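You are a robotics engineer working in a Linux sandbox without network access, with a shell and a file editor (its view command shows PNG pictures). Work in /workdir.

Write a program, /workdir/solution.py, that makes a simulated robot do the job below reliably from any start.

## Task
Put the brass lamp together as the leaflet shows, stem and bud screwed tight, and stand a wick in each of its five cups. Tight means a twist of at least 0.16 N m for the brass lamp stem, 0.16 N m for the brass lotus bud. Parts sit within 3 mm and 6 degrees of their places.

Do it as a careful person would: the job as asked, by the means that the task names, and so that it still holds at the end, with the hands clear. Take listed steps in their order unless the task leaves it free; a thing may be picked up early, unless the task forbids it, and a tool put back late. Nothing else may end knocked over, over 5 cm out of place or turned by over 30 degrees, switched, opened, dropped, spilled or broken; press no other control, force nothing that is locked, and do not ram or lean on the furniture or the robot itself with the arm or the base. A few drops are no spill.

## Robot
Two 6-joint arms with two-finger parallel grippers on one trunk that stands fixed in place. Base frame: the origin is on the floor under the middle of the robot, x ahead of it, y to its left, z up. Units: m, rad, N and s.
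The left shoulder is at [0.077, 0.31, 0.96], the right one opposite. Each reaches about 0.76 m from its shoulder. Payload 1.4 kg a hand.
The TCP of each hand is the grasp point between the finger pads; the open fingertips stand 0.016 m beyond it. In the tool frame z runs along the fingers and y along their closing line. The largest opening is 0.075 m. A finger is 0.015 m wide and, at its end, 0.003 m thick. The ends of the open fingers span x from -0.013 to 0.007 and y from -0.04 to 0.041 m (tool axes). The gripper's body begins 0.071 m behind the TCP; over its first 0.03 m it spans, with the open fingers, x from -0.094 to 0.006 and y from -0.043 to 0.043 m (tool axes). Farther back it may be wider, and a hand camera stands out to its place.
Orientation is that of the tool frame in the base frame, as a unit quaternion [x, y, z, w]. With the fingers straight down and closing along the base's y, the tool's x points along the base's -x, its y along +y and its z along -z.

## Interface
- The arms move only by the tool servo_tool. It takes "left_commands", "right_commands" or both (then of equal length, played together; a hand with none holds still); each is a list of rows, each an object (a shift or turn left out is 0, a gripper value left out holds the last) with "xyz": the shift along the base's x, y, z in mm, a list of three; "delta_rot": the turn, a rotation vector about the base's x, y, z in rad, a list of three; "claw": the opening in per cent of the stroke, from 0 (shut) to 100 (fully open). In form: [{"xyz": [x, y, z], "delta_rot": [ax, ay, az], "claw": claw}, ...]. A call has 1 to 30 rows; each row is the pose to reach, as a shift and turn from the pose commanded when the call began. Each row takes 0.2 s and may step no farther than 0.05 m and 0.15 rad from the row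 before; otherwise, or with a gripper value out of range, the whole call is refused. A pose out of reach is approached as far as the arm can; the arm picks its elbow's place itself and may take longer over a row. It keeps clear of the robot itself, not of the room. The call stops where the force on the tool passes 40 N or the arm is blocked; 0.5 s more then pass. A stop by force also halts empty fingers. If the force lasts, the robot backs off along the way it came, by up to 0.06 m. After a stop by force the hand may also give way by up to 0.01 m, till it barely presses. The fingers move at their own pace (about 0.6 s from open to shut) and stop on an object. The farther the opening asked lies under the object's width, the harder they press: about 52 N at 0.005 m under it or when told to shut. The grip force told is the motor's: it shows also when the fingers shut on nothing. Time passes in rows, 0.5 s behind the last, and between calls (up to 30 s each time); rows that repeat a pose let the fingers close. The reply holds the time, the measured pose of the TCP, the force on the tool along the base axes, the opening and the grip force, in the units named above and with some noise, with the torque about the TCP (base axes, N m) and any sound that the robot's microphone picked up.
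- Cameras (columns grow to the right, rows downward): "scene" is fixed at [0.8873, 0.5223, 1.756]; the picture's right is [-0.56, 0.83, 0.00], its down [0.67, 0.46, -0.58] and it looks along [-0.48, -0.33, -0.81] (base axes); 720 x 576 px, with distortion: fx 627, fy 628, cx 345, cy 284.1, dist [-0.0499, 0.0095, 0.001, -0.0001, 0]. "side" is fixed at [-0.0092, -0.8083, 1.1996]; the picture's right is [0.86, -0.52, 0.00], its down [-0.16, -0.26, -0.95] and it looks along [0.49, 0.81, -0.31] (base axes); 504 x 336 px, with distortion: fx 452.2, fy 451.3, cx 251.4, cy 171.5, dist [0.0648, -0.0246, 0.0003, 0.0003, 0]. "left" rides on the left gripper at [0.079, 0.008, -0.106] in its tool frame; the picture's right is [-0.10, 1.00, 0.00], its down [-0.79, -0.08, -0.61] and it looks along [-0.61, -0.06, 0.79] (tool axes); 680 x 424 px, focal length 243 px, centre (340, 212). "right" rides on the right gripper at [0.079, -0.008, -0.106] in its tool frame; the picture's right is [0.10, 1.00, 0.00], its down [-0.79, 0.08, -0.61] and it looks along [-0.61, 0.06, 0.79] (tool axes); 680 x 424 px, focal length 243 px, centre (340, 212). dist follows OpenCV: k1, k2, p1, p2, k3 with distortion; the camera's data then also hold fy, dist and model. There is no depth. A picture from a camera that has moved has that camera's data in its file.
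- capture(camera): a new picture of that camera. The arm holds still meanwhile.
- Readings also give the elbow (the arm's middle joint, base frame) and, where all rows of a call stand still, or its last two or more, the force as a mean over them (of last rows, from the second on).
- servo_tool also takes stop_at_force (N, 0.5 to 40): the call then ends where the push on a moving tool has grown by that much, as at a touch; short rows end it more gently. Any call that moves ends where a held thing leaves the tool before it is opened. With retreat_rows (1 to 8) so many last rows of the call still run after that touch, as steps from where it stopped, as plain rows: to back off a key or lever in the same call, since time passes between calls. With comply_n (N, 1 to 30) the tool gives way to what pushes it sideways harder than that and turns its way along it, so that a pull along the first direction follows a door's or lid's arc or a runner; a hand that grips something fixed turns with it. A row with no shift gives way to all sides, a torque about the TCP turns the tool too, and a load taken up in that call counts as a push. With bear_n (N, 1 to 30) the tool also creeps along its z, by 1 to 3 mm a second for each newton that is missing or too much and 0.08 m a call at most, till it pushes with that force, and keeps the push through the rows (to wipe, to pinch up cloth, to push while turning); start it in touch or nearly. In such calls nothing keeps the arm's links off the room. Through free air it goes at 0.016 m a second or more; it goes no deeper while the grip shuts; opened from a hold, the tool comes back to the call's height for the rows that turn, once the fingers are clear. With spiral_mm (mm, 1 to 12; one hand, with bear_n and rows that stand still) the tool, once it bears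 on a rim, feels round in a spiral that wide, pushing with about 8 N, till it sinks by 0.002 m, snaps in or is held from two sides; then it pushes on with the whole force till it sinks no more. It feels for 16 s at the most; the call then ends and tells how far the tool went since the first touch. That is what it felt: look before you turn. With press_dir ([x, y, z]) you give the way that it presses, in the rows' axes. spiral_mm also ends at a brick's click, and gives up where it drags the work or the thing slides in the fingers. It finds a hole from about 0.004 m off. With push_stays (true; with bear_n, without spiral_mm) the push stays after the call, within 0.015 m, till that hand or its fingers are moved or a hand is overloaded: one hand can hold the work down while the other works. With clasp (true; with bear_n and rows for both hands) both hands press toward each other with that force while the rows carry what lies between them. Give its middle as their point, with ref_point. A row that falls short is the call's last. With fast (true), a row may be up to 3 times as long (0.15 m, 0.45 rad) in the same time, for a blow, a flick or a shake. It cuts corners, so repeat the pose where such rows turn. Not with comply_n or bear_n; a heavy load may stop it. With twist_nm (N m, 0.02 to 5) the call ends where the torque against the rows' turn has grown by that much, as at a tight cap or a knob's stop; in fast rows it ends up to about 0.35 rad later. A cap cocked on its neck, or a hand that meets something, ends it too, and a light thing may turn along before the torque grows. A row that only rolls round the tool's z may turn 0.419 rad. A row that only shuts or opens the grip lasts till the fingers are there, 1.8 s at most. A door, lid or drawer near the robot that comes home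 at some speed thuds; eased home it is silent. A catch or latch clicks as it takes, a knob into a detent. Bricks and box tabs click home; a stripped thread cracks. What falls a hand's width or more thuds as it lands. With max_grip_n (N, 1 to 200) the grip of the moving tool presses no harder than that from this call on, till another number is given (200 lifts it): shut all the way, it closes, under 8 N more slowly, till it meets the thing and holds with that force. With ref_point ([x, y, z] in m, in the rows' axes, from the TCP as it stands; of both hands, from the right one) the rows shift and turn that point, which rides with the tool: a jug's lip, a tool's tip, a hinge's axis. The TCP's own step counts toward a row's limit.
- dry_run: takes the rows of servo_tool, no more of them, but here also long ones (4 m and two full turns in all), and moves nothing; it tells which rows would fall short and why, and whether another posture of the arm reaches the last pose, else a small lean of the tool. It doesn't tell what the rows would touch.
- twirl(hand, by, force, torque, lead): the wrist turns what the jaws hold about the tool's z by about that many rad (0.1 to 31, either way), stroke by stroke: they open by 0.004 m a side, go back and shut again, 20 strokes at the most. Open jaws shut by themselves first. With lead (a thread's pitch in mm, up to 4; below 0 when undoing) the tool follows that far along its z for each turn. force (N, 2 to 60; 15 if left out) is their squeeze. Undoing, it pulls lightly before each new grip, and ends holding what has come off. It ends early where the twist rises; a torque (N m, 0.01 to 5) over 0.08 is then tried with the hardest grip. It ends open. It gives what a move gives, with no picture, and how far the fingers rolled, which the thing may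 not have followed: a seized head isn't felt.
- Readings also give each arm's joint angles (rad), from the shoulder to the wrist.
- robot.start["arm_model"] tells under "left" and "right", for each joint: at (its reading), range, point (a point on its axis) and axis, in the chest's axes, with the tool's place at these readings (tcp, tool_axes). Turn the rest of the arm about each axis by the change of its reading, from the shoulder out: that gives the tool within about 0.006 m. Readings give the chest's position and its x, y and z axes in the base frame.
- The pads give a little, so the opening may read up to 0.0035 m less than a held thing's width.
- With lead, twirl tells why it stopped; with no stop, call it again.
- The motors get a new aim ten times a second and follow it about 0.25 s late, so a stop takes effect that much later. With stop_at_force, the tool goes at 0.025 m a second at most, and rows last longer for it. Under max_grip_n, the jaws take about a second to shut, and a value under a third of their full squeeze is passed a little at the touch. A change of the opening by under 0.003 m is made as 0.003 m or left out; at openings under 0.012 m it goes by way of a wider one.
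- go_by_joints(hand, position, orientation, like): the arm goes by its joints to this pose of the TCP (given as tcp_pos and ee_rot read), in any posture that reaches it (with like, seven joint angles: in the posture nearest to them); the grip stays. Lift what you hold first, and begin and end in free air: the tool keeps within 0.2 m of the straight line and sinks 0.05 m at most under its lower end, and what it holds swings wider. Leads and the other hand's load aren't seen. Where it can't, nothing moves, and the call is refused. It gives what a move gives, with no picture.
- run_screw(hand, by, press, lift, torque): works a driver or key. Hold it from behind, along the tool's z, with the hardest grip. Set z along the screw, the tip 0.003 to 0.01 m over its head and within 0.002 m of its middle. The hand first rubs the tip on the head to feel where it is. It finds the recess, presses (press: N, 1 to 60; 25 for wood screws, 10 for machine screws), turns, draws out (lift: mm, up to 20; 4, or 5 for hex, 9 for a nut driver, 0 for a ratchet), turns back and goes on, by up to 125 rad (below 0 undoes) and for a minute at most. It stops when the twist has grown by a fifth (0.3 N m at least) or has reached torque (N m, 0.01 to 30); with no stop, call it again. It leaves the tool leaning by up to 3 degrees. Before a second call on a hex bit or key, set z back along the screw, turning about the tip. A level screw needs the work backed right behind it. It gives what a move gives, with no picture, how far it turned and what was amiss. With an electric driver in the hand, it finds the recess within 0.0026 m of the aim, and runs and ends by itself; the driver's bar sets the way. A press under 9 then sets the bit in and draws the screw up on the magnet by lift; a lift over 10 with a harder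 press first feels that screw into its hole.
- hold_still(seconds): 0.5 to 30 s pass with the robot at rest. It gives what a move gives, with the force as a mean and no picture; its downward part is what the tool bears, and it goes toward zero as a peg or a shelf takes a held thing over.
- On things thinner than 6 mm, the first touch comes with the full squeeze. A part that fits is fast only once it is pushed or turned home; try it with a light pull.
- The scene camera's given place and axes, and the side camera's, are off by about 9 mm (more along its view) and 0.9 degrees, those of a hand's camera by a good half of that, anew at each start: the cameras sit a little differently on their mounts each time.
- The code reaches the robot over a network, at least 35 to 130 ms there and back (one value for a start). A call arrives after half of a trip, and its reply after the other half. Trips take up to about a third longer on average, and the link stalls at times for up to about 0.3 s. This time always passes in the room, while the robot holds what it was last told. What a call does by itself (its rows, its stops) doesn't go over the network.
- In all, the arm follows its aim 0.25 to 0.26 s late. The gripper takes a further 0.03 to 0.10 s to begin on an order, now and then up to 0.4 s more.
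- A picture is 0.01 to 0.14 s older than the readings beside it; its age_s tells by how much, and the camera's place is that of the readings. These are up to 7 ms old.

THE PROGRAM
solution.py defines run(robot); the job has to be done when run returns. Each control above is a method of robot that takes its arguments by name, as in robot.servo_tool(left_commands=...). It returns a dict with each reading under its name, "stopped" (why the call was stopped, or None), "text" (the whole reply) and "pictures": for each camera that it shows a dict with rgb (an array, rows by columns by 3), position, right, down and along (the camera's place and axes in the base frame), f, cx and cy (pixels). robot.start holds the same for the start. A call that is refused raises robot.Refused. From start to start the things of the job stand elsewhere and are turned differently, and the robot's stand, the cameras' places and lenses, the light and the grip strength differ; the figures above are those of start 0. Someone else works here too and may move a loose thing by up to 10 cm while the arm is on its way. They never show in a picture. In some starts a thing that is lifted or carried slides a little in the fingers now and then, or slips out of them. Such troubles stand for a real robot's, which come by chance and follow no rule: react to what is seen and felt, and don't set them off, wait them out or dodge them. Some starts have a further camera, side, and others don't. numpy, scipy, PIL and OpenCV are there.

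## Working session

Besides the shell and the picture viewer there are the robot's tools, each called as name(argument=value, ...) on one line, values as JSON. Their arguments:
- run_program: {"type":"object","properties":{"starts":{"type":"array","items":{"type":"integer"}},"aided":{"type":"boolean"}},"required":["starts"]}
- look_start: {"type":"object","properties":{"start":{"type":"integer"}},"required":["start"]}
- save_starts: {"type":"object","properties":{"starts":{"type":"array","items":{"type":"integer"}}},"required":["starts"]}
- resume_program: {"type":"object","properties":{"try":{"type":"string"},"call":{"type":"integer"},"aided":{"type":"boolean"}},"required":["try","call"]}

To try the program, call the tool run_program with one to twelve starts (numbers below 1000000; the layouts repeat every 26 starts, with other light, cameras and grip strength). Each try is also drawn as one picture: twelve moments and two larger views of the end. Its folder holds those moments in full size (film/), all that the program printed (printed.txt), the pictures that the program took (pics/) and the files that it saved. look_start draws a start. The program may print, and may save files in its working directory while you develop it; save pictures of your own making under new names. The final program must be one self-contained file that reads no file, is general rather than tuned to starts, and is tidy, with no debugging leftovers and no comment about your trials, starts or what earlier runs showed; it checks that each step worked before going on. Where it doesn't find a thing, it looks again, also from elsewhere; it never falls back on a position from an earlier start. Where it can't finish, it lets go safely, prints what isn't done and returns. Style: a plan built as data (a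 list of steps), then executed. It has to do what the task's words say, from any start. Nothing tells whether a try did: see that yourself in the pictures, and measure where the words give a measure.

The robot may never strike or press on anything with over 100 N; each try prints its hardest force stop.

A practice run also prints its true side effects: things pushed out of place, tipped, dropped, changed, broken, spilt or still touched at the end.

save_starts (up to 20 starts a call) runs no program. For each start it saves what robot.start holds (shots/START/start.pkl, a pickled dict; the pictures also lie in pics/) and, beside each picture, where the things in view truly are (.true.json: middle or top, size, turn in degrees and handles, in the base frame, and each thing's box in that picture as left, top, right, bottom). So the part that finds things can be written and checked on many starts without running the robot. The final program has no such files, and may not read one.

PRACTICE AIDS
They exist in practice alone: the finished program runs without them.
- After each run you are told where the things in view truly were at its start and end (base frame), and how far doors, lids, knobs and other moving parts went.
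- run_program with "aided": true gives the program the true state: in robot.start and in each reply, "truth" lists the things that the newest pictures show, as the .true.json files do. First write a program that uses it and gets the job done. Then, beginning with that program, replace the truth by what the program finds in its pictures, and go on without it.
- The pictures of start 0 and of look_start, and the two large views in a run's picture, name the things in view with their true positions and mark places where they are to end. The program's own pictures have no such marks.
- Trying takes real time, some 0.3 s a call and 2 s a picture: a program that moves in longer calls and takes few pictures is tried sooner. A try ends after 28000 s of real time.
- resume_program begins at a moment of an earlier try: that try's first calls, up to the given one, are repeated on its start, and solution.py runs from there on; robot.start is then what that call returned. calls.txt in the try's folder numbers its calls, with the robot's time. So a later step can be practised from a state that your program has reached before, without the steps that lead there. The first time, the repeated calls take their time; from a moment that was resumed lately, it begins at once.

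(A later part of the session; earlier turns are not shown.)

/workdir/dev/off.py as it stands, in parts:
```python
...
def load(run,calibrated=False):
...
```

run_program(starts=[1,2,3,4,5,8,9,12,14,20], aided=true)

```text
start 1: the program ran to its end; ended at 1275 s after 670 calls; force stops 0; side effects: none; picture: runs/023_start1/film.png
truly, at the start (base frame, m): brass lamp foot middle [0.459, 0.229, 0.784], turned -135.0 degrees; brass drip dish middle [0.445, 0.04, 0.771], turned -90.0 degrees; five-cup lamp ring middle [0.406, -0.08, 0.772], turned -90.0 degrees; cotton wick middle [0.338, 0.105, 0.779], turned 17.0 degrees; cotton wick middle [0.291, 0.124, 0.766], turned 138.0 degrees; cotton wick middle [0.401, -0.219, 0.756], turned 12.0 degrees; cotton wick middle [0.362, -0.001, 0.779], turned 75.0 degrees; cotton wick middle [0.276, -0.171, 0.766], turned 171.0 degrees; brass lamp stem middle [0.475, -0.16, 0.827], turned -90.0 degrees; brass lotus bud middle [0.496, -0.1, 0.777], turned -88.0 degrees; sponge middle [0.35, -0.54, 0.766]; lamp parts board middle [0.405, -0.045, 0.762], turned -90.0 degrees; yellow sari doll middle [0.642, 0.101, 0.841], turned 90.0 degrees; speed dial middle [0.625, -0.493, 0.813], turned to 60.0 degrees (shut 0.0, open 120.0); lights switch middle [0.625, -0.426, 0.802], turned to 24.0 degrees (shut 0.0, open 24.0); carousel switch middle [0.624, -0.379, 0.802], turned to -0.0 degrees (shut 0.0, open 24.0)
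truly, at the end (base frame, m): brass lamp foot middle [0.457, 0.229, 0.784], turned -141.0 degrees; brass drip dish middle [0.457, 0.23, 0.799], turned -137.0 degrees; five-cup lamp ring middle [0.452, 0.227, 0.914], turned -63.0 degrees; cotton wick middle [0.478, 0.269, 0.924], turned 60.0 degrees; cotton wick middle [0.501, 0.222, 0.924], turned 174.0 degrees; cotton wick middle [0.455, 0.182, 0.921], turned 102.0 degrees; cotton wick middle [0.415, 0.21, 0.924], turned 110.0 degrees; cotton wick middle [0.422, 0.261, 0.924], turned -54.0 degrees; brass lamp stem middle [0.457, 0.229, 0.869], turned -80.0 degrees; brass lotus bud middle [0.457, 0.229, 0.948], turned -157.0 degrees; lamp leaflet middle [0.384, 0.595, 0.883], turned -85.0 degrees; sponge middle [0.35, -0.54, 0.766]
truly, parts that move: speed dial turns from 0 (shut) to 120 (open) degrees: 60 at the start, 60 to 60 on the way, 60 at the end; lights switch turns from 0 (shut) to 24 (open) degrees: 24 at the start, 24 to 24 on the way, 24 at the end; carousel switch turns from 0 (shut) to 24 (open) degrees: -0 at the start, -0 to -0 on the way, -0 at the end; blue-frocked doll rider turns from -70 (shut) to 70 (open) degrees: -0 at the start, -0 to -0 on the way, -0 at the end; rose-frocked doll rider turns from -70 (shut) to 70 (open) degrees: -0 at the start, -0 to -0 on the way, -0 at the end; swing switch turns from 0 (shut) to 24 (open) degrees: -0 at the start, -0 to -0 on the way, -0 at the end; umbrella switch turns from 0 (shut) to 24 (open) degrees: -0 at the start, -0 to -0 on the way, -0 at the end; canopy tassel turns from -60 (shut) to 60 (open) degrees: 0 at the start, 0 to 0 on the way, 0 at the end
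stand the bud on the stem: the bud doesn't go on its stud
stand wick 2 in a cup: the wick can't be put down in this grip
stand wick 2 in a cup: the wick can't be put down in this grip

start 2: the program ran to its end; ended at 1140 s after 592 calls; force stops 0; side effects: none; picture: runs/023_start2/film.png
truly, at the start (base frame, m): brass lamp foot middle [0.429, 0.253, 0.784], turned -159.0 degrees; brass drip dish middle [0.474, 0.059, 0.771], turned 9.0 degrees; five-cup lamp ring middle [0.406, -0.08, 0.772], turned -90.0 degrees; cotton wick middle [0.335, 0.121, 0.766], turned -48.0 degrees; cotton wick middle [0.438, -0.161, 0.779], turned -15.0 degrees; cotton wick middle [0.376, 0.066, 0.779], turned 57.0 degrees; cotton wick middle [0.383, -0.227, 0.756], turned 156.0 degrees; cotton wick middle [0.35, -0.209, 0.766], turned -38.0 degrees; brass lamp stem middle [0.475, -0.16, 0.827], turned -90.0 degrees; brass lotus bud middle [0.542, -0.12, 0.769], turned -10.0 degrees; sponge middle [0.35, -0.54, 0.766]; lamp parts board middle [0.405, -0.045, 0.762], turned -90.0 degrees; yellow sari doll middle [0.642, 0.101, 0.841], turned 90.0 degrees; speed dial middle [0.625, -0.493, 0.813], turned to 60.0 degrees (shut 0.0, open 120.0); lights switch middle [0.625, -0.426, 0.802], turned to 24.0 degrees (shut 0.0, open 24.0); carousel switch middle [0.624, -0.379, 0.802], turned to -0.0 degrees (shut 0.0, open 24.0)
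truly, at the end (base frame, m): brass lamp foot middle [0.429, 0.253, 0.784], turned -160.0 degrees; brass drip dish middle [0.43, 0.253, 0.799], turned 102.0 degrees; five-cup lamp ring middle [0.425, 0.25, 0.914], turned -57.0 degrees; cotton wick middle [0.444, 0.296, 0.924], turned 59.0 degrees; cotton wick middle [0.392, 0.283, 0.924], turned 35.0 degrees; cotton wick middle [0.39, 0.229, 0.924], turned 91.0 degrees; cotton wick middle [0.44, 0.209, 0.924], turned 17.0 degrees; cotton wick middle [0.474, 0.248, 0.924], turned 38.0 degrees; brass lamp stem middle [0.429, 0.253, 0.869], turned -74.0 degrees; brass lotus bud middle [0.429, 0.253, 0.948], turned -22.0 degrees; lamp leaflet middle [0.408, 0.583, 0.883], turned -88.0 degrees; sponge middle [0.35, -0.54, 0.766]
truly, parts that move: speed dial turns from 0 (shut) to 120 (open) degrees: 60 at the start, 60 to 60 on the way, 60 at the end; lights switch turns from 0 (shut) to 24 (open) degrees: 24 at the start, 24 to 24 on the way, 24 at the end; carousel switch turns from 0 (shut) to 24 (open) degrees: -0 at the start, -0 to -0 on the way, -0 at the end; umbrella switch turns from 0 (shut) to 24 (open) degrees: -0 at the start, -0 to -0 on the way, -0 at the end; blue-frocked doll rider turns from -70 (shut) to 70 (open) degrees: -0 at the start, -0 to -0 on the way, -0 at the end; rose-frocked doll rider turns from -70 (shut) to 70 (open) degrees: -0 at the start, -0 to -0 on the way, -0 at the end; swing switch turns from 0 (shut) to 24 (open) degrees: -0 at the start, -0 to -0 on the way, -0 at the end; canopy tassel turns from -60 (shut) to 60 (open) degrees: 0 at the start, 0 to 0 on the way, 0 at the end

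start 3: the program ran to its end; ended at 671 s after 353 calls; force stops 0; side effects: none; picture: runs/023_start3/film.png
truly, at the start (base frame, m): brass lamp foot middle [0.436, 0.069, 0.784], turned -51.0 degrees; brass drip dish middle [0.491, -0.112, 0.771], turned -91.0 degrees; five-cup lamp ring middle [0.45, -0.232, 0.772], turned -91.0 degrees; cotton wick middle [0.403, -0.102, 0.779], turned -156.0 degrees; cotton wick middle [0.572, -0.228, 0.766], turned -173.0 degrees; cotton wick middle [0.39, -0.15, 0.779], turned 149.0 degrees; cotton wick middle [0.311, -0.112, 0.757], turned 90.0 degrees; cotton wick middle [0.365, -0.244, 0.779], turned -140.0 degrees; brass lamp stem middle [0.518, -0.313, 0.827], turned -91.0 degrees; brass lotus bud middle [0.576, -0.293, 0.765], turned -53.0 degrees; lamp parts board middle [0.45, -0.197, 0.762], turned -91.0 degrees; small potted plant middle [0.673, -0.264, 0.825], turned -90.0 degrees; swing switch middle [0.674, -0.435, 0.802], turned to -0.0 degrees (shut 0.0, open 24.0); lamp leaflet middle [0.429, 0.401, 0.883], turned -92.0 degrees; umbrella switch middle [0.674, -0.482, 0.802], turned to -0.0 degrees (shut 0.0, open 24.0)
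truly, at the end (base frame, m): brass lamp foot middle [0.436, 0.069, 0.784], turned -51.0 degrees; brass drip dish middle [0.436, 0.069, 0.799], turned -68.0 degrees; five-cup lamp ring middle [0.432, 0.066, 0.914], turned -56.0 degrees; cotton wick middle [0.403, -0.102, 0.779], turned -156.0 degrees; cotton wick middle [0.572, -0.228, 0.766], turned -173.0 degrees; cotton wick middle [0.39, -0.15, 0.779], turned 149.0 degrees; cotton wick middle [0.311, -0.112, 0.757], turned 90.0 degrees; cotton wick middle [0.365, -0.244, 0.779], turned -140.0 degrees; brass lamp stem middle [0.436, 0.069, 0.869], turned -74.0 degrees; brass lotus bud middle [0.576, -0.293, 0.765], turned -53.0 degrees; lamp parts board middle [0.45, -0.197, 0.762], turned -91.0 degrees; yellow sari doll middle [0.692, -0.049, 0.841], turned 90.0 degrees; lamp leaflet middle [0.429, 0.401, 0.883], turned -92.0 degrees; small potted plant middle [0.673, -0.264, 0.825], turned -90.0 degrees; clay dancer figurine middle [0.641, 0.287, 0.823], turned 2.0 degrees
truly, parts that move: swing switch turns from 0 (shut) to 24 (open) degrees: -0 at the start, -0 to -0 on the way, -0 at the end; umbrella switch turns from 0 (shut) to 24 (open) degrees: -0 at the start, -0 to -0 on the way, -0 at the end; blue-frocked doll rider turns from -70 (shut) to 70 (open) degrees: -0 at the start, -0 to -0 on the way, -0 at the end; rose-frocked doll rider turns from -70 (shut) to 70 (open) degrees: -0 at the start, -0 to -0 on the way, -0 at the end; carousel switch turns from 0 (shut) to 24 (open) degrees: -0 at the start, -0 to -0 on the way, -0 at the end; lights switch turns from 0 (shut) to 24 (open) degrees: 24 at the start, 24 to 24 on the way, 24 at the end; canopy tassel turns from -60 (shut) to 60 (open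) degrees: 0 at the start, 0 to 0 on the way, 0 at the end; speed dial turns from 0 (shut) to 120 (open) degrees: 60 at the start, 60 to 60 on the way, 60 at the end
stand the bud on the stem: the bud has been moved
stand the bud on the stem: the bud is no longer there
stand the bud on the stem: there is no view of the bud
stand the bud on the stem: there is no view of the bud
stand the bud on the stem: there is no view of the bud
stand the bud on the stem: there is no view of the bud
stand the bud on the stem: there is no view of the bud
stand the bud on the stem: there is no view of the bud
FAILED stand the bud on the stem

start 4: the program ran to its end; ended at 574 s after 295 calls; force stops 0; side effects: none; picture: runs/023_start4/film.png
truly, at the start (base frame, m): brass lamp foot middle [0.422, 0.216, 0.784], turned 169.0 degrees; brass drip dish middle [0.49, 0.0, 0.771], turned -93.0 degrees; five-cup lamp ring middle [0.444, -0.118, 0.772], turned -93.0 degrees; cotton wick middle [0.309, 0.003, 0.757], turned 85.0 degrees; cotton wick middle [0.433, -0.262, 0.757], turned 177.0 degrees; cotton wick middle [0.399, 0.025, 0.779], turned -59.0 degrees; cotton wick middle [0.34, -0.241, 0.766], turned 40.0 degrees; cotton wick middle [0.34, -0.132, 0.779], turned -79.0 degrees; brass lamp stem middle [0.509, -0.202, 0.827], turned -93.0 degrees; brass lotus bud middle [0.568, -0.18, 0.763], turned 10.0 degrees; sponge middle [0.4, -0.59, 0.766]; lamp parts board middle [0.446, -0.083, 0.762], turned -93.0 degrees
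truly, at the end (base frame, m): brass lamp foot middle [0.422, 0.216, 0.784], turned 168.0 degrees; brass drip dish middle [0.422, 0.215, 0.799], turned -69.0 degrees; five-cup lamp ring middle [0.42, 0.212, 0.914], turned -46.0 degrees; cotton wick middle [0.309, 0.003, 0.757], turned 85.0 degrees; cotton wick middle [0.433, -0.262, 0.757], turned 177.0 degrees; cotton wick middle [0.399, 0.025, 0.78], turned -59.0 degrees; cotton wick middle [0.34, -0.241, 0.766], turned 40.0 degrees; cotton wick middle [0.338, -0.132, 0.78], turned -80.0 degrees; brass lamp stem middle [0.422, 0.216, 0.869], turned -68.0 degrees; brass lotus bud middle [0.568, -0.18, 0.763], turned 10.0 degrees; small potted plant middle [0.673, -0.164, 0.825], turned -90.0 degrees; swing switch middle [0.674, -0.335, 0.802], turned to -0.0 degrees (shut 0.0, open 24.0); lamp parts board middle [0.444, -0.083, 0.762], turned -93.0 degrees; carousel switch middle [0.674, -0.429, 0.802], turned to -0.0 degrees (shut 0.0, open 24.0); lights switch middle [0.675, -0.476, 0.802], turned to 24.0 degrees (shut 0.0, open 24.0); yellow sari doll middle [0.692, 0.051, 0.841], turned 90.0 degrees
truly, parts that move: rose-frocked doll rider turns from -70 (shut) to 70 (open) degrees: -0 at the start, -0 to -0 on the way, -0 at the end; blue-frocked doll rider turns from -70 (shut) to 70 (open) degrees: -0 at the start, -0 to -0 on the way, -0 at the end; lights switch turns from 0 (shut) to 24 (open) degrees: 24 at the start, 24 to 24 on the way, 24 at the end; carousel switch turns from 0 (shut) to 24 (open) degrees: -0 at the start, -0 to -0 on the way, -0 at the end; speed dial turns from 0 (shut) to 120 (open) degrees: 60 at the start, 60 to 60 on the way, 60 at the end; umbrella switch turns from 0 (shut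) to 24 (open) degrees: -0 at the start, -0 to -0 on the way, -0 at the end; swing switch turns from 0 (shut) to 24 (open) degrees: -0 at the start, -0 to -0 on the way, -0 at the end; canopy tassel turns from -60 (shut) to 60 (open) degrees: 0 at the start, 0 to 0 on the way, 0 at the end
stand the bud on the stem: the bud is out of reach
stand the bud on the stem: the bud is out of reach
stand the bud on the stem: the bud is out of reach
stand the bud on the stem: the bud is out of reach
stand the bud on the stem: the bud is out of reach
stand the bud on the stem: the bud is out of reach
stand the bud on the stem: the hand is blocked
stand the bud on the stem: the bud is out of reach
FAILED stand the bud on the stem

start 5: the program ran to its end; ended at 1253 s after 511 calls; force stops 0; side effects: none; picture: runs/023_start5/film.png
truly, at the start (base frame, m): brass lamp foot middle [0.385, 0.302, 0.784], turned -128.0 degrees; brass drip dish middle [0.462, 0.134, 0.771], turned 102.0 degrees; five-cup lamp ring middle [0.409, -0.014, 0.772], turned -93.0 degrees; cotton wick middle [0.304, 0.139, 0.779], turned -101.0 degrees; cotton wick middle [0.31, 0.004, 0.779], turned -156.0 degrees; cotton wick middle [0.314, 0.078, 0.779], turned -150.0 degrees; cotton wick middle [0.502, -0.137, 0.779], turned -8.0 degrees; cotton wick middle [0.497, 0.009, 0.779], turned 44.0 degrees; brass lamp stem middle [0.474, -0.097, 0.827], turned -93.0 degrees; brass lotus bud middle [0.38, -0.118, 0.777], turned -7.0 degrees; sponge middle [0.35, -0.49, 0.766]; lamp parts board middle [0.411, 0.021, 0.762], turned -93.0 degrees; yellow sari doll middle [0.642, 0.151, 0.841], turned 90.0 degrees; speed dial middle [0.625, -0.443, 0.813], turned to 60.0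 degrees (shut 0.0, open 120.0); lights switch middle [0.625, -0.376, 0.802], turned to 24.0 degrees (shut 0.0, open 24.0); carousel switch middle [0.624, -0.329, 0.802], turned to -0.0 degrees (shut 0.0, open 24.0)
truly, at the end (base frame, m): brass lamp foot middle [0.385, 0.302, 0.784], turned -128.0 degrees; brass drip dish middle [0.385, 0.302, 0.801], turned 138.0 degrees; five-cup lamp ring middle [0.409, -0.014, 0.772], turned -93.0 degrees; cotton wick middle [0.304, 0.139, 0.779], turned -101.0 degrees; cotton wick middle [0.31, 0.004, 0.779], turned -156.0 degrees; cotton wick middle [0.314, 0.078, 0.779], turned -150.0 degrees; cotton wick middle [0.502, -0.137, 0.779], turned -8.0 degrees; cotton wick middle [0.497, 0.009, 0.779], turned 44.0 degrees; brass lamp stem middle [0.331, 0.285, 0.808], turned -110.0 degrees; brass lotus bud middle [0.38, -0.118, 0.777], turned -7.0 degrees; swing switch middle [0.624, -0.235, 0.802], turned to -0.0 degrees (shut 0.0, open 24.0); umbrella switch middle [0.624, -0.282, 0.802], turned to -0.0 degrees (shut 0.0, open 24.0); small potted plant middle [0.623, -0.064, 0.825], turned -90.0 degrees; carousel switch middle [0.624, -0.329, 0.802], turned to -0.0 degrees (shut 0.0, open 24.0); lights switch middle [0.625, -0.376, 0.802], turned to 24.0 degrees (shut 0.0, open 24.0); lamp parts board middle [0.411, 0.021, 0.762], turned -93.0 degrees
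truly, parts that move: speed dial turns from 0 (shut) to 120 (open) degrees: 60 at the start, 60 to 60 on the way, 60 at the end; lights switch turns from 0 (shut) to 24 (open) degrees: 24 at the start, 24 to 24 on the way, 24 at the end; carousel switch turns from 0 (shut) to 24 (open) degrees: -0 at the start, -0 to -0 on the way, -0 at the end; blue-frocked doll rider turns from -70 (shut) to 70 (open) degrees: -0 at the start, -0 to -0 on the way, -0 at the end; rose-frocked doll rider turns from -70 (shut) to 70 (open) degrees: -0 at the start, -0 to -0 on the way, -0 at the end; swing switch turns from 0 (shut) to 24 (open) degrees: -0 at the start, -0 to -0 on the way, -0 at the end; umbrella switch turns from 0 (shut) to 24 (open) degrees: -0 at the start, -0 to -0 on the way, -0 at the end; canopy tassel turns from -60 (shut) to 60 (open) degrees: 0 at the start, 0 to 0 on the way, 0 at the end
stand the stem on the foot: the stem doesn't sit right
stand the stem on the foot: the stem is no longer there
stand the stem on the foot: the stem wasn't found
stand the stem on the foot: the stem wasn't found
stand the stem on the foot: the stem wasn't found
stand the stem on the foot: the stem is no longer there
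stand the stem on the foot: the stem is no longer there
stand the stem on the foot: the stem wasn't found
FAILED stand the stem on the foot

start 8: the program ran to its end; ended at 1283 s after 674 calls; force stops 0; side effects: none; picture: runs/023_start8/film.png
truly, at the start (base frame, m): brass lamp foot middle [0.419, 0.18, 0.784], turned 116.0 degrees; brass drip dish middle [0.445, -0.01, 0.771], turned -90.0 degrees; five-cup lamp ring middle [0.405, -0.13, 0.772], turned -90.0 degrees; cotton wick middle [0.374, -0.24, 0.779], turned -162.0 degrees; cotton wick middle [0.493, -0.134, 0.779], turned -36.0 degrees; cotton wick middle [0.344, -0.02, 0.779], turned -144.0 degrees; cotton wick middle [0.525, -0.041, 0.768], turned -89.0 degrees; cotton wick middle [0.265, -0.141, 0.756], turned 91.0 degrees; brass lamp stem middle [0.475, -0.21, 0.827], turned -90.0 degrees; brass lotus bud middle [0.413, -0.226, 0.777], turned 22.0 degrees; sponge middle [0.35, -0.59, 0.766]; lamp parts board middle [0.405, -0.095, 0.762], turned -90.0 degrees; yellow sari doll middle [0.642, 0.051, 0.841], turned 90.0 degrees; lights switch middle [0.625, -0.476, 0.802], turned to 24.0 degrees (shut 0.0, open 24.0); carousel switch middle [0.624, -0.429, 0.802], turned to -0.0 degrees (shut 0.0, open 24.0); speed dial middle [0.625, -0.543, 0.813], turned to 60.0 degrees (shut 0.0, open 120.0)
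truly, at the end (base frame, m): brass lamp foot middle [0.419, 0.18, 0.784], turned 116.0 degrees; brass drip dish middle [0.418, 0.179, 0.799], turned -161.0 degrees; five-cup lamp ring middle [0.414, 0.177, 0.914], turned -57.0 degrees; cotton wick middle [0.383, 0.21, 0.924], turned -115.0 degrees; cotton wick middle [0.434, 0.222, 0.924], turned 15.0 degrees; cotton wick middle [0.462, 0.177, 0.924], turned -112.0 degrees; cotton wick middle [0.378, 0.155, 0.924], turned -137.0 degrees; cotton wick middle [0.431, 0.135, 0.924], turned -18.0 degrees; brass lamp stem middle [0.419, 0.18, 0.869], turned -71.0 degrees; brass lotus bud middle [0.419, 0.18, 0.948], turned -146.0 degrees; lamp leaflet middle [0.396, 0.522, 0.883], turned -85.0 degrees; sponge middle [0.35, -0.59, 0.766]
truly, parts that move: lights switch turns from 0 (shut) to 24 (open) degrees: 24 at the start, 24 to 24 on the way, 24 at the end; carousel switch turns from 0 (shut) to 24 (open) degrees: -0 at the start, -0 to -0 on the way, -0 at the end; speed dial turns from 0 (shut) to 120 (open) degrees: 60 at the start, 60 to 60 on the way, 60 at the end; swing switch turns from 0 (shut) to 24 (open) degrees: -0 at the start, -0 to -0 on the way, -0 at the end; blue-frocked doll rider turns from -70 (shut) to 70 (open) degrees: -0 at the start, -0 to -0 on the way, -0 at the end; rose-frocked doll rider turns from -70 (shut) to 70 (open) degrees: -0 at the start, -0 to -0 on the way, -0 at the end; umbrella switch turns from 0 (shut) to 24 (open) degrees: -0 at the start, -0 to -0 on the way, -0 at the end; canopy tassel turns from -60 (shut) to 60 (open) degrees: 0 at the start, 0 to 0 on the way, 0 at the end
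stand the bud on the stem: the bud is no longer there
stand the bud on the stem: the bud doesn't go on its stud

start 9: the program ran to its end; ended at 1344 s after 725 calls; force stops 0; side effects: none; picture: runs/023_start9/film.png
truly, at the start (base frame, m): brass lamp foot middle [0.5, 0.096, 0.784], turned 41.0 degrees; brass drip dish middle [0.604, -0.075, 0.771], turned 176.0 degrees; five-cup lamp ring middle [0.505, -0.23, 0.772], turned -90.0 degrees; cotton wick middle [0.361, -0.21, 0.756], turned 76.0 degrees; cotton wick middle [0.379, -0.342, 0.766], turned 88.0 degrees; cotton wick middle [0.625, -0.336, 0.768], turned 74.0 degrees; cotton wick middle [0.507, -0.141, 0.779], turned 110.0 degrees; cotton wick middle [0.461, -0.107, 0.779], turned -143.0 degrees; brass lamp stem middle [0.575, -0.31, 0.827], turned -90.0 degrees; brass lotus bud middle [0.479, -0.027, 0.763], turned 102.0 degrees; sponge middle [0.45, -0.69, 0.766]; lamp parts board middle [0.505, -0.195, 0.762], turned -90.0 degrees
truly, at the end (base frame, m): brass lamp foot middle [0.498, 0.095, 0.784], turned 37.0 degrees; brass drip dish middle [0.497, 0.095, 0.799], turned -165.0 degrees; five-cup lamp ring middle [0.494, 0.092, 0.914], turned -60.0 degrees; cotton wick middle [0.46, 0.071, 0.924], turned -43.0 degrees; cotton wick middle [0.465, 0.127, 0.924], turned 121.0 degrees; cotton wick middle [0.515, 0.137, 0.924], turned 170.0 degrees; cotton wick middle [0.506, 0.05, 0.924], turned 136.0 degrees; cotton wick middle [0.542, 0.09, 0.924], turned -119.0 degrees; brass lamp stem middle [0.498, 0.095, 0.869], turned -79.0 degrees; brass lotus bud middle [0.498, 0.095, 0.948], turned -107.0 degrees; lamp leaflet middle [0.479, 0.429, 0.883], turned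 -90.0 degrees; sponge middle [0.45, -0.69, 0.766]
truly, parts that move: umbrella switch turns from 0 (shut) to 24 (open) degrees: -0 at the start, -0 to -0 on the way, -0 at the end; swing switch turns from 0 (shut) to 24 (open) degrees: -0 at the start, -0 to -0 on the way, -0 at the end; carousel switch turns from 0 (shut) to 24 (open) degrees: -0 at the start, -0 to -0 on the way, -0 at the end; rose-frocked doll rider turns from -70 (shut) to 70 (open) degrees: -0 at the start, -0 to -0 on the way, -0 at the end; blue-frocked doll rider turns from -70 (shut) to 70 (open) degrees: -0 at the start, -0 to -0 on the way, -0 at the end; canopy tassel turns from -60 (shut) to 60 (open) degrees: 0 at the start, 0 to 0 on the way, 0 at the end; lights switch turns from 0 (shut) to 24 (open) degrees: 24 at the start, 24 to 24 on the way, 24 at the end; speed dial turns from 0 (shut) to 120 (open) degrees: 60 at the start, 60 to 60 on the way, 60 at the end
stand wick 1 in a cup: the wick has been moved
stand wick 1 in a cup: the wick can't be put down in this grip
stand wick 5 in a cup: the wick has been moved
stand wick 5 in a cup: the wick is out of reach
stand wick 5 in a cup: the wick has been moved
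stand wick 5 in a cup: the wick has been moved

start 12: the program ran to its end; ended at 1822 s after 1043 calls; force stops 0; side effects: none; picture: runs/023_start12/film.png
truly, at the start (base frame, m): brass lamp foot middle [0.533, 0.133, 0.784], turned 172.0 degrees; brass drip dish middle [0.582, -0.044, 0.771], turned 90.0 degrees; five-cup lamp ring middle [0.48, -0.273, 0.772], turned 80.0 degrees; cotton wick middle [0.361, -0.122, 0.756], turned 74.0 degrees; cotton wick middle [0.475, -0.097, 0.779], turned 89.0 degrees; cotton wick middle [0.615, -0.265, 0.779], turned -164.0 degrees; cotton wick middle [0.377, -0.013, 0.766], turned 11.0 degrees; cotton wick middle [0.61, -0.212, 0.779], turned -3.0 degrees; brass lamp stem middle [0.575, -0.26, 0.827], turned -90.0 degrees; brass lotus bud middle [0.386, -0.253, 0.777], turned 75.0 degrees; lamp leaflet middle [0.497, 0.454, 0.883], turned -94.0 degrees; sponge middle [0.45, -0.64, 0.766]
truly, at the end (base frame, m): brass lamp foot middle [0.532, 0.134, 0.784], turned 170.0 degrees; brass drip dish middle [0.531, 0.134, 0.799], turned 104.0 degrees; five-cup lamp ring middle [0.533, 0.139, 0.914], turned 156.0 degrees; cotton wick middle [0.498, 0.167, 0.924], turned -13.0 degrees; cotton wick middle [0.549, 0.178, 0.924], turned 159.0 degrees; cotton wick middle [0.49, 0.113, 0.924], turned -122.0 degrees; cotton wick middle [0.575, 0.13, 0.924], turned 4.0 degrees; cotton wick middle [0.542, 0.09, 0.924], turned 24.0 degrees; brass lamp stem middle [0.532, 0.134, 0.869], turned -76.0 degrees; brass lotus bud middle [0.532, 0.134, 0.948], turned -171.0 degrees; sponge middle [0.45, -0.64, 0.766]; lamp leaflet middle [0.497, 0.454, 0.883], turned -94.0 degrees
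truly, parts that move: carousel switch turns from 0 (shut) to 24 (open) degrees: -0 at the start, -0 to -0 on the way, -0 at the end; umbrella switch turns from 0 (shut) to 24 (open) degrees: -0 at the start, -0 to -0 on the way, -0 at the end; lights switch turns from 0 (shut) to 24 (open) degrees: 24 at the start, 24 to 24 on the way, 24 at the end; swing switch turns from 0 (shut) to 24 (open) degrees: -0 at the start, -0 to -0 on the way, -0 at the end; rose-frocked doll rider turns from -70 (shut) to 70 (open) degrees: -0 at the start, -0 to -0 on the way, -0 at the end; blue-frocked doll rider turns from -70 (shut) to 70 (open) degrees: -0 at the start, -0 to -0 on the way, -0 at the end; canopy tassel turns from -60 (shut) to 60 (open) degrees: 0 at the start, 0 to 0 on the way, 0 at the end; speed dial turns from 0 (shut) to 120 (open) degrees: 60 at the start, 60 to 60 on the way, 60 at the end
put the ring on the stem: the ring has been moved
stand the bud on the stem: the bud doesn't go on its stud
stand wick 1 in a cup: the wick can't be put down in this grip
stand wick 1 in a cup: the wick can't be put down in this grip
stand wick 1 in a cup: a wick doesn't stand right
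stand wick 5 in a cup: the wick has been moved
stand wick 5 in a cup: the wick isn't between the fingers
stand wick 5 in a cup: the wick has been moved
see that all wicks stand: a wick doesn't stand right
see that all wicks stand: the wick has been moved
see that all wicks stand: the wick has been moved
see that all wicks stand: the wick is out of reach

start 14: the program ran to its end; ended at 1112 s after 623 calls; force stops 0; side effects: none; picture: runs/023_start14/film.png
truly, at the start (base frame, m): brass lamp foot middle [0.534, 0.289, 0.784], turned 163.0 degrees; brass drip dish middle [0.548, 0.085, 0.771], turned -88.0 degrees; five-cup lamp ring middle [0.513, -0.037, 0.772], turned -88.0 degrees; cotton wick middle [0.449, 0.085, 0.779], turned 56.0 degrees; cotton wick middle [0.451, 0.14, 0.779], turned 62.0 degrees; cotton wick middle [0.648, -0.015, 0.762], turned 97.0 degrees; cotton wick middle [0.558, 0.173, 0.766], turned -70.0 degrees; cotton wick middle [0.416, 0.068, 0.779], turned -8.0 degrees; brass lamp stem middle [0.586, -0.114, 0.827], turned -88.0 degrees; brass lotus bud middle [0.43, -0.141, 0.777], turned 45.0 degrees; sponge middle [0.45, -0.49, 0.766]; lamp parts board middle [0.511, -0.002, 0.762], turned -88.0 degrees
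truly, at the end (base frame, m): brass lamp foot middle [0.534, 0.289, 0.784], turned 162.0 degrees; brass drip dish middle [0.534, 0.29, 0.799], turned -67.0 degrees; five-cup lamp ring middle [0.531, 0.285, 0.914], turned -47.0 degrees; cotton wick middle [0.58, 0.295, 0.924], turned 82.0 degrees; cotton wick middle [0.553, 0.246, 0.924], turned 85.0 degrees; cotton wick middle [0.494, 0.31, 0.924], turned 54.0 degrees; cotton wick middle [0.542, 0.334, 0.924], turned 9.0 degrees; cotton wick middle [0.5, 0.257, 0.924], turned 26.0 degrees; brass lamp stem middle [0.534, 0.289, 0.869], turned -74.0 degrees; brass lotus bud middle [0.534, 0.289, 0.948], turned -135.0 degrees; lamp leaflet middle [0.498, 0.63, 0.883], turned -85.0 degrees; sponge middle [0.45, -0.49, 0.766]
truly, parts that move: swing switch turns from 0 (shut) to 24 (open) degrees: -0 at the start, -0 to -0 on the way, -0 at the end; speed dial turns from 0 (shut) to 120 (open) degrees: 60 at the start, 60 to 60 on the way, 60 at the end; lights switch turns from 0 (shut) to 24 (open) degrees: 24 at the start, 24 to 24 on the way, 24 at the end; carousel switch turns from 0 (shut) to 24 (open) degrees: -0 at the start, -0 to -0 on the way, -0 at the end; umbrella switch turns from 0 (shut) to 24 (open) degrees: -0 at the start, -0 to -0 on the way, -0 at the end; rose-frocked doll rider turns from -70 (shut) to 70 (open) degrees: -0 at the start, -0 to -0 on the way, -0 at the end; blue-frocked doll rider turns from -70 (shut) to 70 (open) degrees: -0 at the start, -0 to -0 on the way, -0 at the end; canopy tassel turns from -60 (shut) to 60 (open) degrees: 0 at the start, 0 to 0 on the way, 0 at the end

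start 20: the program ran to its end; ended at 1578 s after 921 calls; force stops 0; side effects: none; picture: runs/023_start20/film.png
truly, at the start (base frame, m): brass lamp foot middle [0.522, 0.095, 0.784], turned -61.0 degrees; brass drip dish middle [0.491, -0.093, 0.771], turned -85.0 degrees; five-cup lamp ring middle [0.461, -0.215, 0.772], turned -85.0 degrees; cotton wick middle [0.594, -0.189, 0.763], turned -97.0 degrees; cotton wick middle [0.378, -0.066, 0.779], turned 136.0 degrees; cotton wick middle [0.531, -0.339, 0.766], turned -142.0 degrees; cotton wick middle [0.346, -0.206, 0.779], turned -55.0 degrees; cotton wick middle [0.392, -0.322, 0.779], turned 43.0 degrees; brass lamp stem middle [0.537, -0.29, 0.827], turned -85.0 degrees; brass lotus bud middle [0.55, -0.235, 0.777], turned 77.0 degrees; lamp parts board middle [0.458, -0.181, 0.762], turned -85.0 degrees; small potted plant middle [0.673, -0.264, 0.825], turned -90.0 degrees; lamp leaflet middle [0.464, 0.436, 0.883], turned -92.0 degrees; yellow sari doll middle [0.692, -0.049, 0.841], turned 90.0 degrees
truly, at the end (base frame, m): brass lamp foot middle [0.521, 0.095, 0.784], turned -63.0 degrees; brass drip dish middle [0.521, 0.096, 0.799], turned -68.0 degrees; five-cup lamp ring middle [0.517, 0.094, 0.914], turned -69.0 degrees; cotton wick middle [0.524, 0.051, 0.924], turned 20.0 degrees; cotton wick middle [0.548, 0.134, 0.924], turned -170.0 degrees; cotton wick middle [0.565, 0.084, 0.924], turned 10.0 degrees; cotton wick middle [0.493, 0.131, 0.924], turned -4.0 degrees; cotton wick middle [0.478, 0.079, 0.924], turned 108.0 degrees; brass lamp stem middle [0.521, 0.095, 0.869], turned 69.0 degrees; brass lotus bud middle [0.521, 0.095, 0.948], turned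 -57.0 degrees; lamp leaflet middle [0.464, 0.436, 0.883], turned -92.0 degrees; sponge middle [0.4, -0.69, 0.766]
truly, parts that move: blue-frocked doll rider turns from -70 (shut) to 70 (open) degrees: -0 at the start, -0 to -0 on the way, -0 at the end; rose-frocked doll rider turns from -70 (shut) to 70 (open) degrees: -0 at the start, -0 to -0 on the way, -0 at the end; umbrella switch turns from 0 (shut) to 24 (open) degrees: -0 at the start, -0 to -0 on the way, -0 at the end; swing switch turns from 0 (shut) to 24 (open) degrees: -0 at the start, -0 to -0 on the way, -0 at the end; carousel switch turns from 0 (shut) to 24 (open) degrees: -0 at the start, -0 to -0 on the way, -0 at the end; lights switch turns from 0 (shut) to 24 (open) degrees: 24 at the start, 24 to 24 on the way, 24 at the end; canopy tassel turns from -60 (shut) to 60 (open) degrees: 0 at the start, 0 to 0 on the way, 0 at the end; speed dial turns from 0 (shut) to 120 (open) degrees: 60 at the start, 60 to 60 on the way, 60 at the end
stand the stem on the foot: the lamp can't be made out
stand the stem on the foot: the stem doesn't sit right
stand the stem on the foot: the stem is no longer there
stand wick 2 in a cup: the wick has been moved
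stand wick 5 in a cup: the wick has been moved
stand wick 5 in a cup: the wick has been moved
```

```bash
cd /workdir && cat > dev/thr.py <<'EOF'
import sys,re,glob
for f in sorted(glob.glob('/workdir/runs/%s_start*/out.txt'%sys.argv[1])):
    o='';cur=[];step=None
    for l in open(f):
        w=l.split()
        if len(w)<2: continue
        if w[1]=='STEP':
            step=next((k for k in('dish','ring','bud','stem') if k in l),'');
            if 'tight' not in l and step: o+='\n  '+step
        if w[1]=='stud': o+=' |'
        if w[1]=='thread':
            v=[float(x) for x in re.findall(r'-?\d+\.\d*',l[l.index('[',2):l.index(']',8)])];o+=' %.1f'%v[2]
        if w[1]=='TROUBLE' and step: o+=' T'
    print(f.split('/')[-2],o)
EOF
python dev/thr.py 023
```

```text
023_start1 
  dish | -2.0 -5.4 -9.1 -27.9
  stem | -1.2 -6.4 -8.3
  ring | -0.8 -5.4 -7.9 -27.8
  bud | -1.0 -1.9 | -2.6 -3.2 | -1.9 -3.2 | -2.0 -3.1 | -1.7 -2.7 | -1.9 -1.4 | -2.6 -3.0 | -1.3 -0.8 T | -1.0 -2.1 | -2.4 -4.2 | -2.4 -1.7 | -2.2 -4.7 -6.1
023_start12 
  dish | -1.2 -0.5 | -1.2 -8.7 -9.3 -27.5
  stem | 0.6 1.6 | 1.1 1.9 | 0.3 -5.0 -6.9
  ring T | -1.6 -6.9 -9.3 -28.2
  bud | 0.4 -0.9 | 0.2 -1.0 | -0.0 -0.1 | -0.1 -1.3 | 0.4 0.2 | -1.0 -0.7 | -1.6 -1.1 | -0.9 -1.0 T | 0.4 -0.5 | -0.5 -1.3 | -0.0 -0.8 | -0.3 -0.4 | 0.4 0.4 | 0.2 -0.1 | -0.9 -0.5 | -1.5 -4.7 -4.0
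023_start14 
  dish | -1.6 -7.8 -8.5 -27.3
  stem | -1.4 -6.3 -7.0
  ring | -0.5 -5.0 -7.0 -27.7
  bud | -2.2 -3.5 | -2.4 -4.4 -5.8
023_start2 
  dish | -0.4 -1.5 | -2.2 -6.9 -9.1 -27.5
  stem | -0.4 -4.8 -6.9
  ring | -0.6 -5.0 -7.4 -27.5
  bud | -1.3 -2.9 | -2.2 -3.4 | -1.5 -2.3 | -1.0 -2.0 | -1.8 -2.6 | -1.5 -2.2 | -0.6 -3.5 -4.1
023_start20 
  dish | -0.3 -5.1 -7.8 -25.8
  stem | -0.7 -0.2 | 0.5 0.5 | 1.1 0.8 | 1.4 1.5 | -4.9 -9.4 -9.8 T T T | -0.8 -7.6 -7.8
  ring | -2.1 -8.7 -10.1 -28.6
  bud | -2.2 -3.6 | -1.3 -3.3 -4.3
023_start3 
  dish | -1.1 -5.8 -6.8 -26.6
  stem | -0.7 -6.1 -8.2
  ring | -1.3 -6.8 -7.8 -27.8
  bud T T T T T T T T
023_start4 
  dish | -1.5 -7.1 -7.9 -27.2
  stem | -1.5 -6.6 -8.2
  ring | -1.6 -7.3 -9.8 -26.4
  bud T T T T T T T T
023_start5 
  dish | -1.3 -6.0 -8.7 -27.0
  stem | -1.8 -6.4 -9.2 T T T T T T T T
023_start8 
  dish | -2.2 -6.9 -8.7 -27.8
  stem | -0.5 -5.5 -7.2
  ring | -1.9 -6.2 -7.9 -28.7
  bud T | 0.0 -1.5 | -1.1 -2.1 | -0.9 -2.1 | -0.9 -2.1 | -1.2 -1.9 | -0.5 -0.9 | -1.5 -2.8 | -0.6 -2.1 T | -0.8 -2.0 | -0.6 -4.5 -5.0
023_start9 
  dish | -1.8 -7.9 -9.5 -27.0
  stem | -0.5 -5.8 -7.9
  ring | -1.3 -1.7 | -1.8 -8.2 -8.8 -28.8
  bud | -0.8 -1.3 | 0.2 -0.2 | -0.1 0.0 | -0.2 -3.2 -3.1
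```

```bash
cd /workdir && cat > dev/thr2.py <<'EOF'
import sys,re,pickle,numpy as np
run,name=sys.argv[1:3];L=pickle.load(open('/workdir/runs/%s/log.pkl'%run,'rb'));on=False
for l in open('/workdir/runs/%s/out.txt'%run):
    w=l.split()
    if len(w)<2: continue
    if w[1]=='STEP': on=('the '+name+' on') in l
    if on and w[1] in('thread','held','TROUBLE','seat')+tuple(sys.argv[3:]):
        n=int(w[0][1:-1]);T=L['calls'][n-1][2].get('truth') or [];g=lambda k:next((t for t in T if t['name'].endswith(k)),None)
        p,f=g(name),g('stem' if name in('bud','ring') else 'foot')
        print(l.strip()[:90],'|',(np.round((np.array(p['centre'])-(f['centre'][0],f['centre'][1],0))*1e3),p['tilt']) if p and f else p and (p['centre'],p['tilt']))
EOF
python dev/thr2.py 023_start8 bud | grep -v held | cut -c1-130 | sed 's/array//'; python dev/thr2.py 023_start12 bud | grep -v held | tail -20| cut -c1-130 | sed 's/array//'
```

```text
[228] TROUBLE stand the bud on the stem the bud is no longer there | (([  -6., -407.,  777.]), 90)
[253] thread 8 [-3.7 -1.3  0. ] [ 1.  -0.5  0.5] | (([ -3.,  -6., 959.]), 8)
[254] thread 8 [-0.7 -0.1 -1.5] [-3.4 -4.2  0.8] | (([ -2.,  -2., 958.]), 7)
[257] thread 8 [-4.3 -0.6 -1.1] [0.5 0.3 0.3] | (([ -5.,  -5., 959.]), 8)
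[258] thread 8 [ 0.4 -0.9 -2.1] [-5.  -5.3  0.6] | (([ -2.,  -2., 958.]), 8)
[261] thread 8 [-3.9 -0.3 -0.9] [-0.6 -2.7  0.7] | (([ -4.,  -5., 959.]), 8)
[262] thread 8 [ 0.3 -0.5 -2.1] [-4.6 -6.3  0.6] | (([ -2.,  -2., 958.]), 8)
[265] thread 8 [-4.1 -0.9 -0.9] [0.6 1.4 0.7] | (([ -5.,  -5., 959.]), 8)
[266] thread 8 [-0.  -0.3 -2.1] [-2.7 -5.1  1.1] | (([ -2.,  -2., 958.]), 8)
[269] thread 8 [-4.2 -0.1 -1.2] [-1.   0.9 -0.1] | (([ -6.,  -7., 959.]), 8)
[270] thread 8 [ 2.4 -0.1 -1.9] [-1.1 -1.8 -2.2] | (([ -2.,  -2., 958.]), 7)
[273] thread 8 [-4.1  0.2 -0.5] [1.  0.3 0.4] | (([ -6.,  -4., 959.]), 9)
[274] thread 8 [-0.4 -0.8 -0.9] [-4.4 -5.8  0.7] | (([ -3.,  -2., 959.]), 8)
[277] thread 8 [-4.6 -0.6 -1.5] [0.5 0.9 0.3] | (([ -4.,  -6., 959.]), 9)
[278] thread 8 [-0.1  0.2 -2.8] [-4.3 -6.3  1. ] | (([ -2.,  -2., 957.]), 7)
[281] thread 8 [-4.1 -0.  -0.6] [-0.2  0.4 -0.1] | (([ -3.,  -4., 958.]), 8)
[282] thread 8 [-0.9 -0.3 -2.1] [-7.9 -9.   2.6] | (([ -1.,  -2., 957.]), 7)
[283] TROUBLE stand the bud on the stem the bud doesn't go on its stud | (([ -1.,  -1., 981.]), 6)
[310] thread 8 [-4.2 -0.3 -0.8] [-1.1 -0.2  0.8] | (([ -5.,  -6., 959.]), 7)
[311] thread 8 [ 0.6 -0.2 -2. ] [-4.3 -6.2  1.4] | (([ -2.,  -2., 958.]), 7)
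[314] thread 8 [-3.9  0.1 -0.6] [0.6 1.9 1.4] | (([ -4.,  -4., 960.]), 3)
[315] thread 8 [ 2.   0.4 -4.5] [-3.9 -5.3  0.7] | (([  0.,   0., 956.]), 0)
[316] thread 8 [-1.5  1.3 -5. ] [-4.2 -6.3 -1.2] | (([  0.,   0., 956.]), 0)
[322] seat bud [-0.3 -0.1  0.3] tilt 0.2 match 0.89 colour 0.85 [94, 95] | (([  0.,   0., 956.]), 0)
[344] thread 8 [ 1.3  0.6 -1. ] [-3.1  3.1 -0.7] | (([ -1.,  -3., 959.]), 3)
[345] TROUBLE stand the bud on the stem the bud doesn't go on its stud | (([  0.,  -3., 982.]), 3)
[354] thread 8 [-4.4 -0.5  0.4] [ 0.7 -0.6  1. ] | (([ -7.,   3., 960.]), 8)
[355] thread 8 [ 1.3  0.3 -0.5] [-3.2  1.8 -0.6] | (([ -3.,   0., 960.]), 9)
[358] thread 8 [-4.1  0.  -0.5] [ 0.5 -0.2  0.4] | (([ -7.,   2., 960.]), 8)
[359] thread 8 [ 2.   0.6 -1.3] [-3.1  2.6  0. ] | (([ -2.,   0., 960.]), 8)
[362] thread 8 [-4.6  0.4 -0. ] [-1.6  1.4  0.5] | (([ -7.,   3., 960.]), 6)
[363] thread 8 [ 2.5  0.5 -0.8] [-3.6  2.2 -0.5] | (([ -1.,   1., 960.]), 6)
[366] thread 8 [-4.8  1.  -0.3] [ 0.2 -0.3  1.6] | (([ -8.,   2., 960.]), 4)
[367] thread 8 [-0.1  1.5 -0.4] [-2.2  2.4 -1.6] | (([ -4.,   0., 960.]), 4)
[370] thread 8 [-5.1  0.8  0.4] [-1.1  0.6  1.4] | (([-11.,   4., 960.]), 3)
[371] thread 8 [0.7 0.8 0.4] [-3.6  1.9  0.3] | (([ -6.,   2., 960.]), 3)
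[374] thread 8 [-4.4  0.6  0.2] [ 1.3 -2.3  1.8] | (([ -7.,   5., 960.]), 2)
[375] thread 8 [ 1.6  1.3 -0.1] [-4.4  3.6 -1.1] | (([ -1.,   4., 960.]), 2)
[378] thread 8 [-4.6  0.7 -0.9] [ 0.7 -0.2  2. ] | (([-10.,   0., 959.]), 4)
[379] thread 8 [ 0.5  1.  -0.5] [-3.7  3.  -1.2] | (([ -5.,  -1., 959.]), 4)
[382] thread 8 [-5.6  0.6 -1.5] [ 1.6 -3.4  2.1] | (([ -6.,   0., 959.]), 3)
[383] thread 8 [ 0.5  1.9 -4.7] [-3.   2.1 -1.3] | (([  0.,   0., 956.]), 0)
[384] thread 8 [ 4.1  2.3 -4. ] [-4.2  4.9 -1.5] | (([  2.,  -1., 957.]), 2)
[390] seat bud [ 0.2  0.1 -0.2] tilt 0.2 match 0.80 colour 0.84 [112, 113] | (([  0.,   0., 956.]), 0)
```

```bash
cd /workdir && python dev/thr2.py 023_start5 stem lamp stud gripped route | head -16 | cut -c1-170 | sed 's/array//';  python dev/thr2.py 023_start20 stem lamp stud gripped route | head -44 | cut -c1-170 | sed 's/array//'
```

```text
[68] route stem left 0.1 [[ 0.383  -0.3214 -0.866 ] | (([  89., -399.,  827.]), 0)
[72] gripped stem 22.8 [-0.  -0.5 -0.2 -0.  -0.7 -0.7] | (([  89., -400.,  828.]), 0)
[78] lamp [ 1.  -1.  -0.2 -4.   3.   1.9] match 0.91 [28, 29] | (([-42., -21., 891.]), 14)
[78] held stem [ 2.4 -1.9 -1.5 10.9 30.1 -6.9] match 0.51 w 22.4 [28, 29] | (([-42., -21., 891.]), 14)
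[80] lamp [-1.2  0.2 -0.4 -3.9  5.3 -1.4] match 0.92 [28, 29, 30] | (([  3.,  -1., 905.]), 13)
[80] held stem [-0.2 -0.1  0.3 -3.2 13.   0. ] match 0.50 w 22.4 [30] | (([  3.,  -1., 905.]), 13)
[80] stud [-0.2  0.9  0.   4.1  7.9 -2.8] 0.82 | (([  3.,  -1., 905.]), 13)
[81] thread 8 [-5.3 -0.6 -1.8] [-1.7 -0.2 -1.4] | (([-10.,  -1., 882.]), 22)
[82] thread 8 [ 1.8 -1.2 -6.4] [-2.9  0.9 -3.3] | (([ -3.,   0., 877.]), 22)
[83] thread 8 [-0.5 -0.3 -9.2] [-2.  -0.7 -3.4] | (([  3.,  -1., 874.]), 14)
[89] lamp [ 3.7  2.4 -1.3 13.3  1.8  2.7] match 0.62 [31, 32] | (([  1.,  -5., 870.]), 17)
[89] seat stem [-2.4 -3.1 -0.5] tilt 1.2 match 0.35 colour 0.73 [31, 32] | (([  1.,  -5., 870.]), 17)
[93] lamp [-2.1  0.   3.5  3.  -4.1 -1.7] match 0.60 [31, 32, 33, 34] | (([-54., -17., 808.]), 88)
[93] seat stem [-0.5 -0.9  0.6] tilt 0.5 match 0.25 colour 0.34 [31, 32, 33, 34] | (([-54., -17., 808.]), 88)
[93] TROUBLE stand the stem on the foot the stem doesn't sit right | (([-54., -17., 808.]), 88)
[101] TROUBLE stand the stem on the foot the stem is no longer there | (([-54., -17., 808.]), 88)
[77] route stem right 0.2 [[ 0.7071  0.     -0.7071] | (([  15., -385.,  827.]), 0)
[81] gripped stem 23.2 [ 0.6  0.3 -0.2  0.6  0.5 -1.9] | (([  15., -384.,  828.]), 0)
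[87] lamp [ -1.1   1.2  -1.    9.8   4.9 -28. ] match 0.85 [30, 31] | (([-13., -68., 860.]), 49)
[87] held stem [  0.7   1.1  -0.2 -23.    1.8  13.9] match 0.75 w 23.2 [30, 31] | (([-13., -68., 860.]), 49)
[89] lamp [  0.5  -1.1   0.5   8.8   1.9 -22.4] match 0.85 [30, 31, 32] | (([ -5.,  -3., 900.]), 7)
[89] held stem [ -0.3  -0.8  -0.3 -11.6   8.6   0. ] match 0.61 w 23.2 [32] | (([ -5.,  -3., 900.]), 7)
[89] stud [ 0.1  1.3 -0.3  8.6  3.4 -0.4] 0.64 | (([ -5.,  -3., 900.]), 7)
[90] thread 8 [-4.9  0.9 -0.7] [2.4 1.4 0.4] | (([-13., -10., 881.]), 3)
[91] thread 8 [ 3.   0.4 -0.2] [-2.8 -3.  -3.1] | (([ -7.,  -6., 881.]), 3)
[93] lamp [  0.2   0.2  -0.2   9.8   3.  -17. ] match 0.87 [30, 31, 33] | (([ -9.,  -7., 901.]), 2)
[93] held stem [ -1.   -0.9   0.1 -10.7   8.8  -0.3] match 0.58 w 23.2 [33] | (([ -9.,  -7., 901.]), 2)
[93] stud [ 0.5  1.6 -0.2  8.3 -2.3  2.8] 0.76 | (([ -9.,  -7., 901.]), 2)
[94] thread 8 [-1.6 -0.1  0.5] [ 2.4  1.2 -0.5] | (([ -9.,  -9., 881.]), 3)
[95] thread 8 [ 4.6 -0.1  0.5] [-3.9 -2.5 -2.4] | (([ -5.,  -6., 881.]), 2)
[97] lamp [ -0.6   0.4  -0.3   9.8   3.1 -19.7] match 0.87 [30, 31, 34] | (([ -4.,  -6., 900.]), 2)
[97] held stem [ -0.7  -0.6   0.5 -25.6  24.8  -0.5] match 0.58 w 23.2 [34] | (([ -4.,  -6., 900.]), 2)
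[97] stud [ 1.   1.3 -0.4  7.1 -6.9 -7.3] 0.77 | (([ -4.,  -6., 900.]), 2)
[98] thread 8 [-3.2 -0.3  1.1] [ 0.9 -0.2 -0.6] | (([-12.,  -8., 881.]), 4)
[99] thread 8 [ 4.1 -0.5  0.8] [-5.9 -3.6 -2.7] | (([ -7.,  -3., 881.]), 3)
[101] lamp [  0.1  -0.8  -0.3   9.4   2.8 -12.5] match 0.86 [30, 31, 35] | (([ -7.,  -4., 900.]), 2)
[101] held stem [-1.4 -1.3  0.1  1.9  1.5  0.4] match 0.56 w 23.2 [35] | (([ -7.,  -4., 900.]), 2)
[101] stud [ 0.8  1.6 -0.6  6.8 -7.1 -7.7] 0.80 | (([ -7.,  -4., 900.]), 2)
[102] thread 8 [-2.4 -0.7  1.4] [-0.2  0.4  0.6] | (([ -9.,  -8., 881.]), 3)
[103] thread 8 [3.1 0.3 1.5] [-3.4 -3.1 -2.1] | (([ -5.,  -5., 881.]), 2)
[105] lamp [  0.7  -0.6  -0.    9.6   2.6 -15.3] match 0.87 [30, 31, 36] | (([ -7.,  -6., 902.]), 2)
[105] held stem [-1.2 -1.1 -0.1  6.2 -5.8  0.1] match 0.56 w 23.2 [36] | (([ -7.,  -6., 902.]), 2)
[105] stud [ 0.6  2.2 -0.4  8.9 -6.1 -4.2] 0.71 | (([ -7.,  -6., 902.]), 2)
[106] thread 8 [-6.4 -0.2 -4.9] [ 0.3 -0.5 -1.6] | (([-13., -11., 875.]), 1)
[107] thread 8 [ 1.8 -0.4 -9.4] [-3.9 -3.3 -2.5] | (([ -9.,  -8., 870.]), 5)
[108] thread 8 [ 0.7 -0.2 -9.8] [-2.6 -2.7 -2.1] | (([ -4.,  -4., 871.]), 12)
[114] lamp [   1.1    3.5    2.7   20.7   -8.1 -179. ] match 0.40 [37, 38] | (([-73., -70., 784.]), 120)
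[116] lamp [   0.3    3.6    1.7   21.1   -9.1 -119.5] match 0.41 [37, 38, 39] | (([-73., -70., 784.]), 120)
[118] lamp [ 2.   4.3  1.6 23.  -1.5 21.2] match 0.39 [37, 38, 39, 40] | (([-73., -70., 784.]), 120)
[120] lamp [  -0.7    2.4    1.2   28.5  -16.  -139.8] match 0.43 [37, 38, 39, 40, 41] | (([-73., -70., 784.]), 120)
[120] TROUBLE stand the stem on the foot the lamp can't be made out | (([-73., -70., 784.]), 120)
[128] lamp [-1.2  2.1  1.   0.4  3.4 -1.8] match 0.41 [42, 43] | (([-73., -70., 784.]), 120)
[130] lamp [-4.6  0.2  2.4  3.2  5.2  5.8] match 0.44 [42, 43, 44] | (([-73., -70., 784.]), 120)
[132] lamp [ 0.3  2.   1.6  7.8  2.7 10.5] match 0.46 [42, 43, 44, 45] | (([-73., -70., 784.]), 120)
[134] lamp [-2.1  2.2  1.   7.6  3.7  2.2] match 0.51 [42, 43, 44, 45, 46] | (([-73., -70., 784.]), 120)
[134] seat stem [-0.7 -0.6  0.4] tilt 1.3 match 0.22 colour 0.12 [42, 43, 44, 45, 46] | (([-73., -70., 784.]), 120)
[138] lamp [ 1.4 -1.2  3.2  9.1 -3.7  9.1] match 0.50 [42, 43, 44, 45, 46, 47, 48] | (([-73., -70., 784.]), 120)
[138] seat stem [ 0.2  0.1 -0.3] tilt 0.3 match 0.26 colour 0.12 [42, 43, 44, 45, 46, 47,  | (([-73., -70., 784.]), 120)
[138] TROUBLE stand the stem on the foot the stem doesn't sit right | (([-73., -70., 784.]), 120)
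[149] TROUBLE stand the stem on the foot the stem is no longer there | (([-73., -70., 784.]), 120)
```

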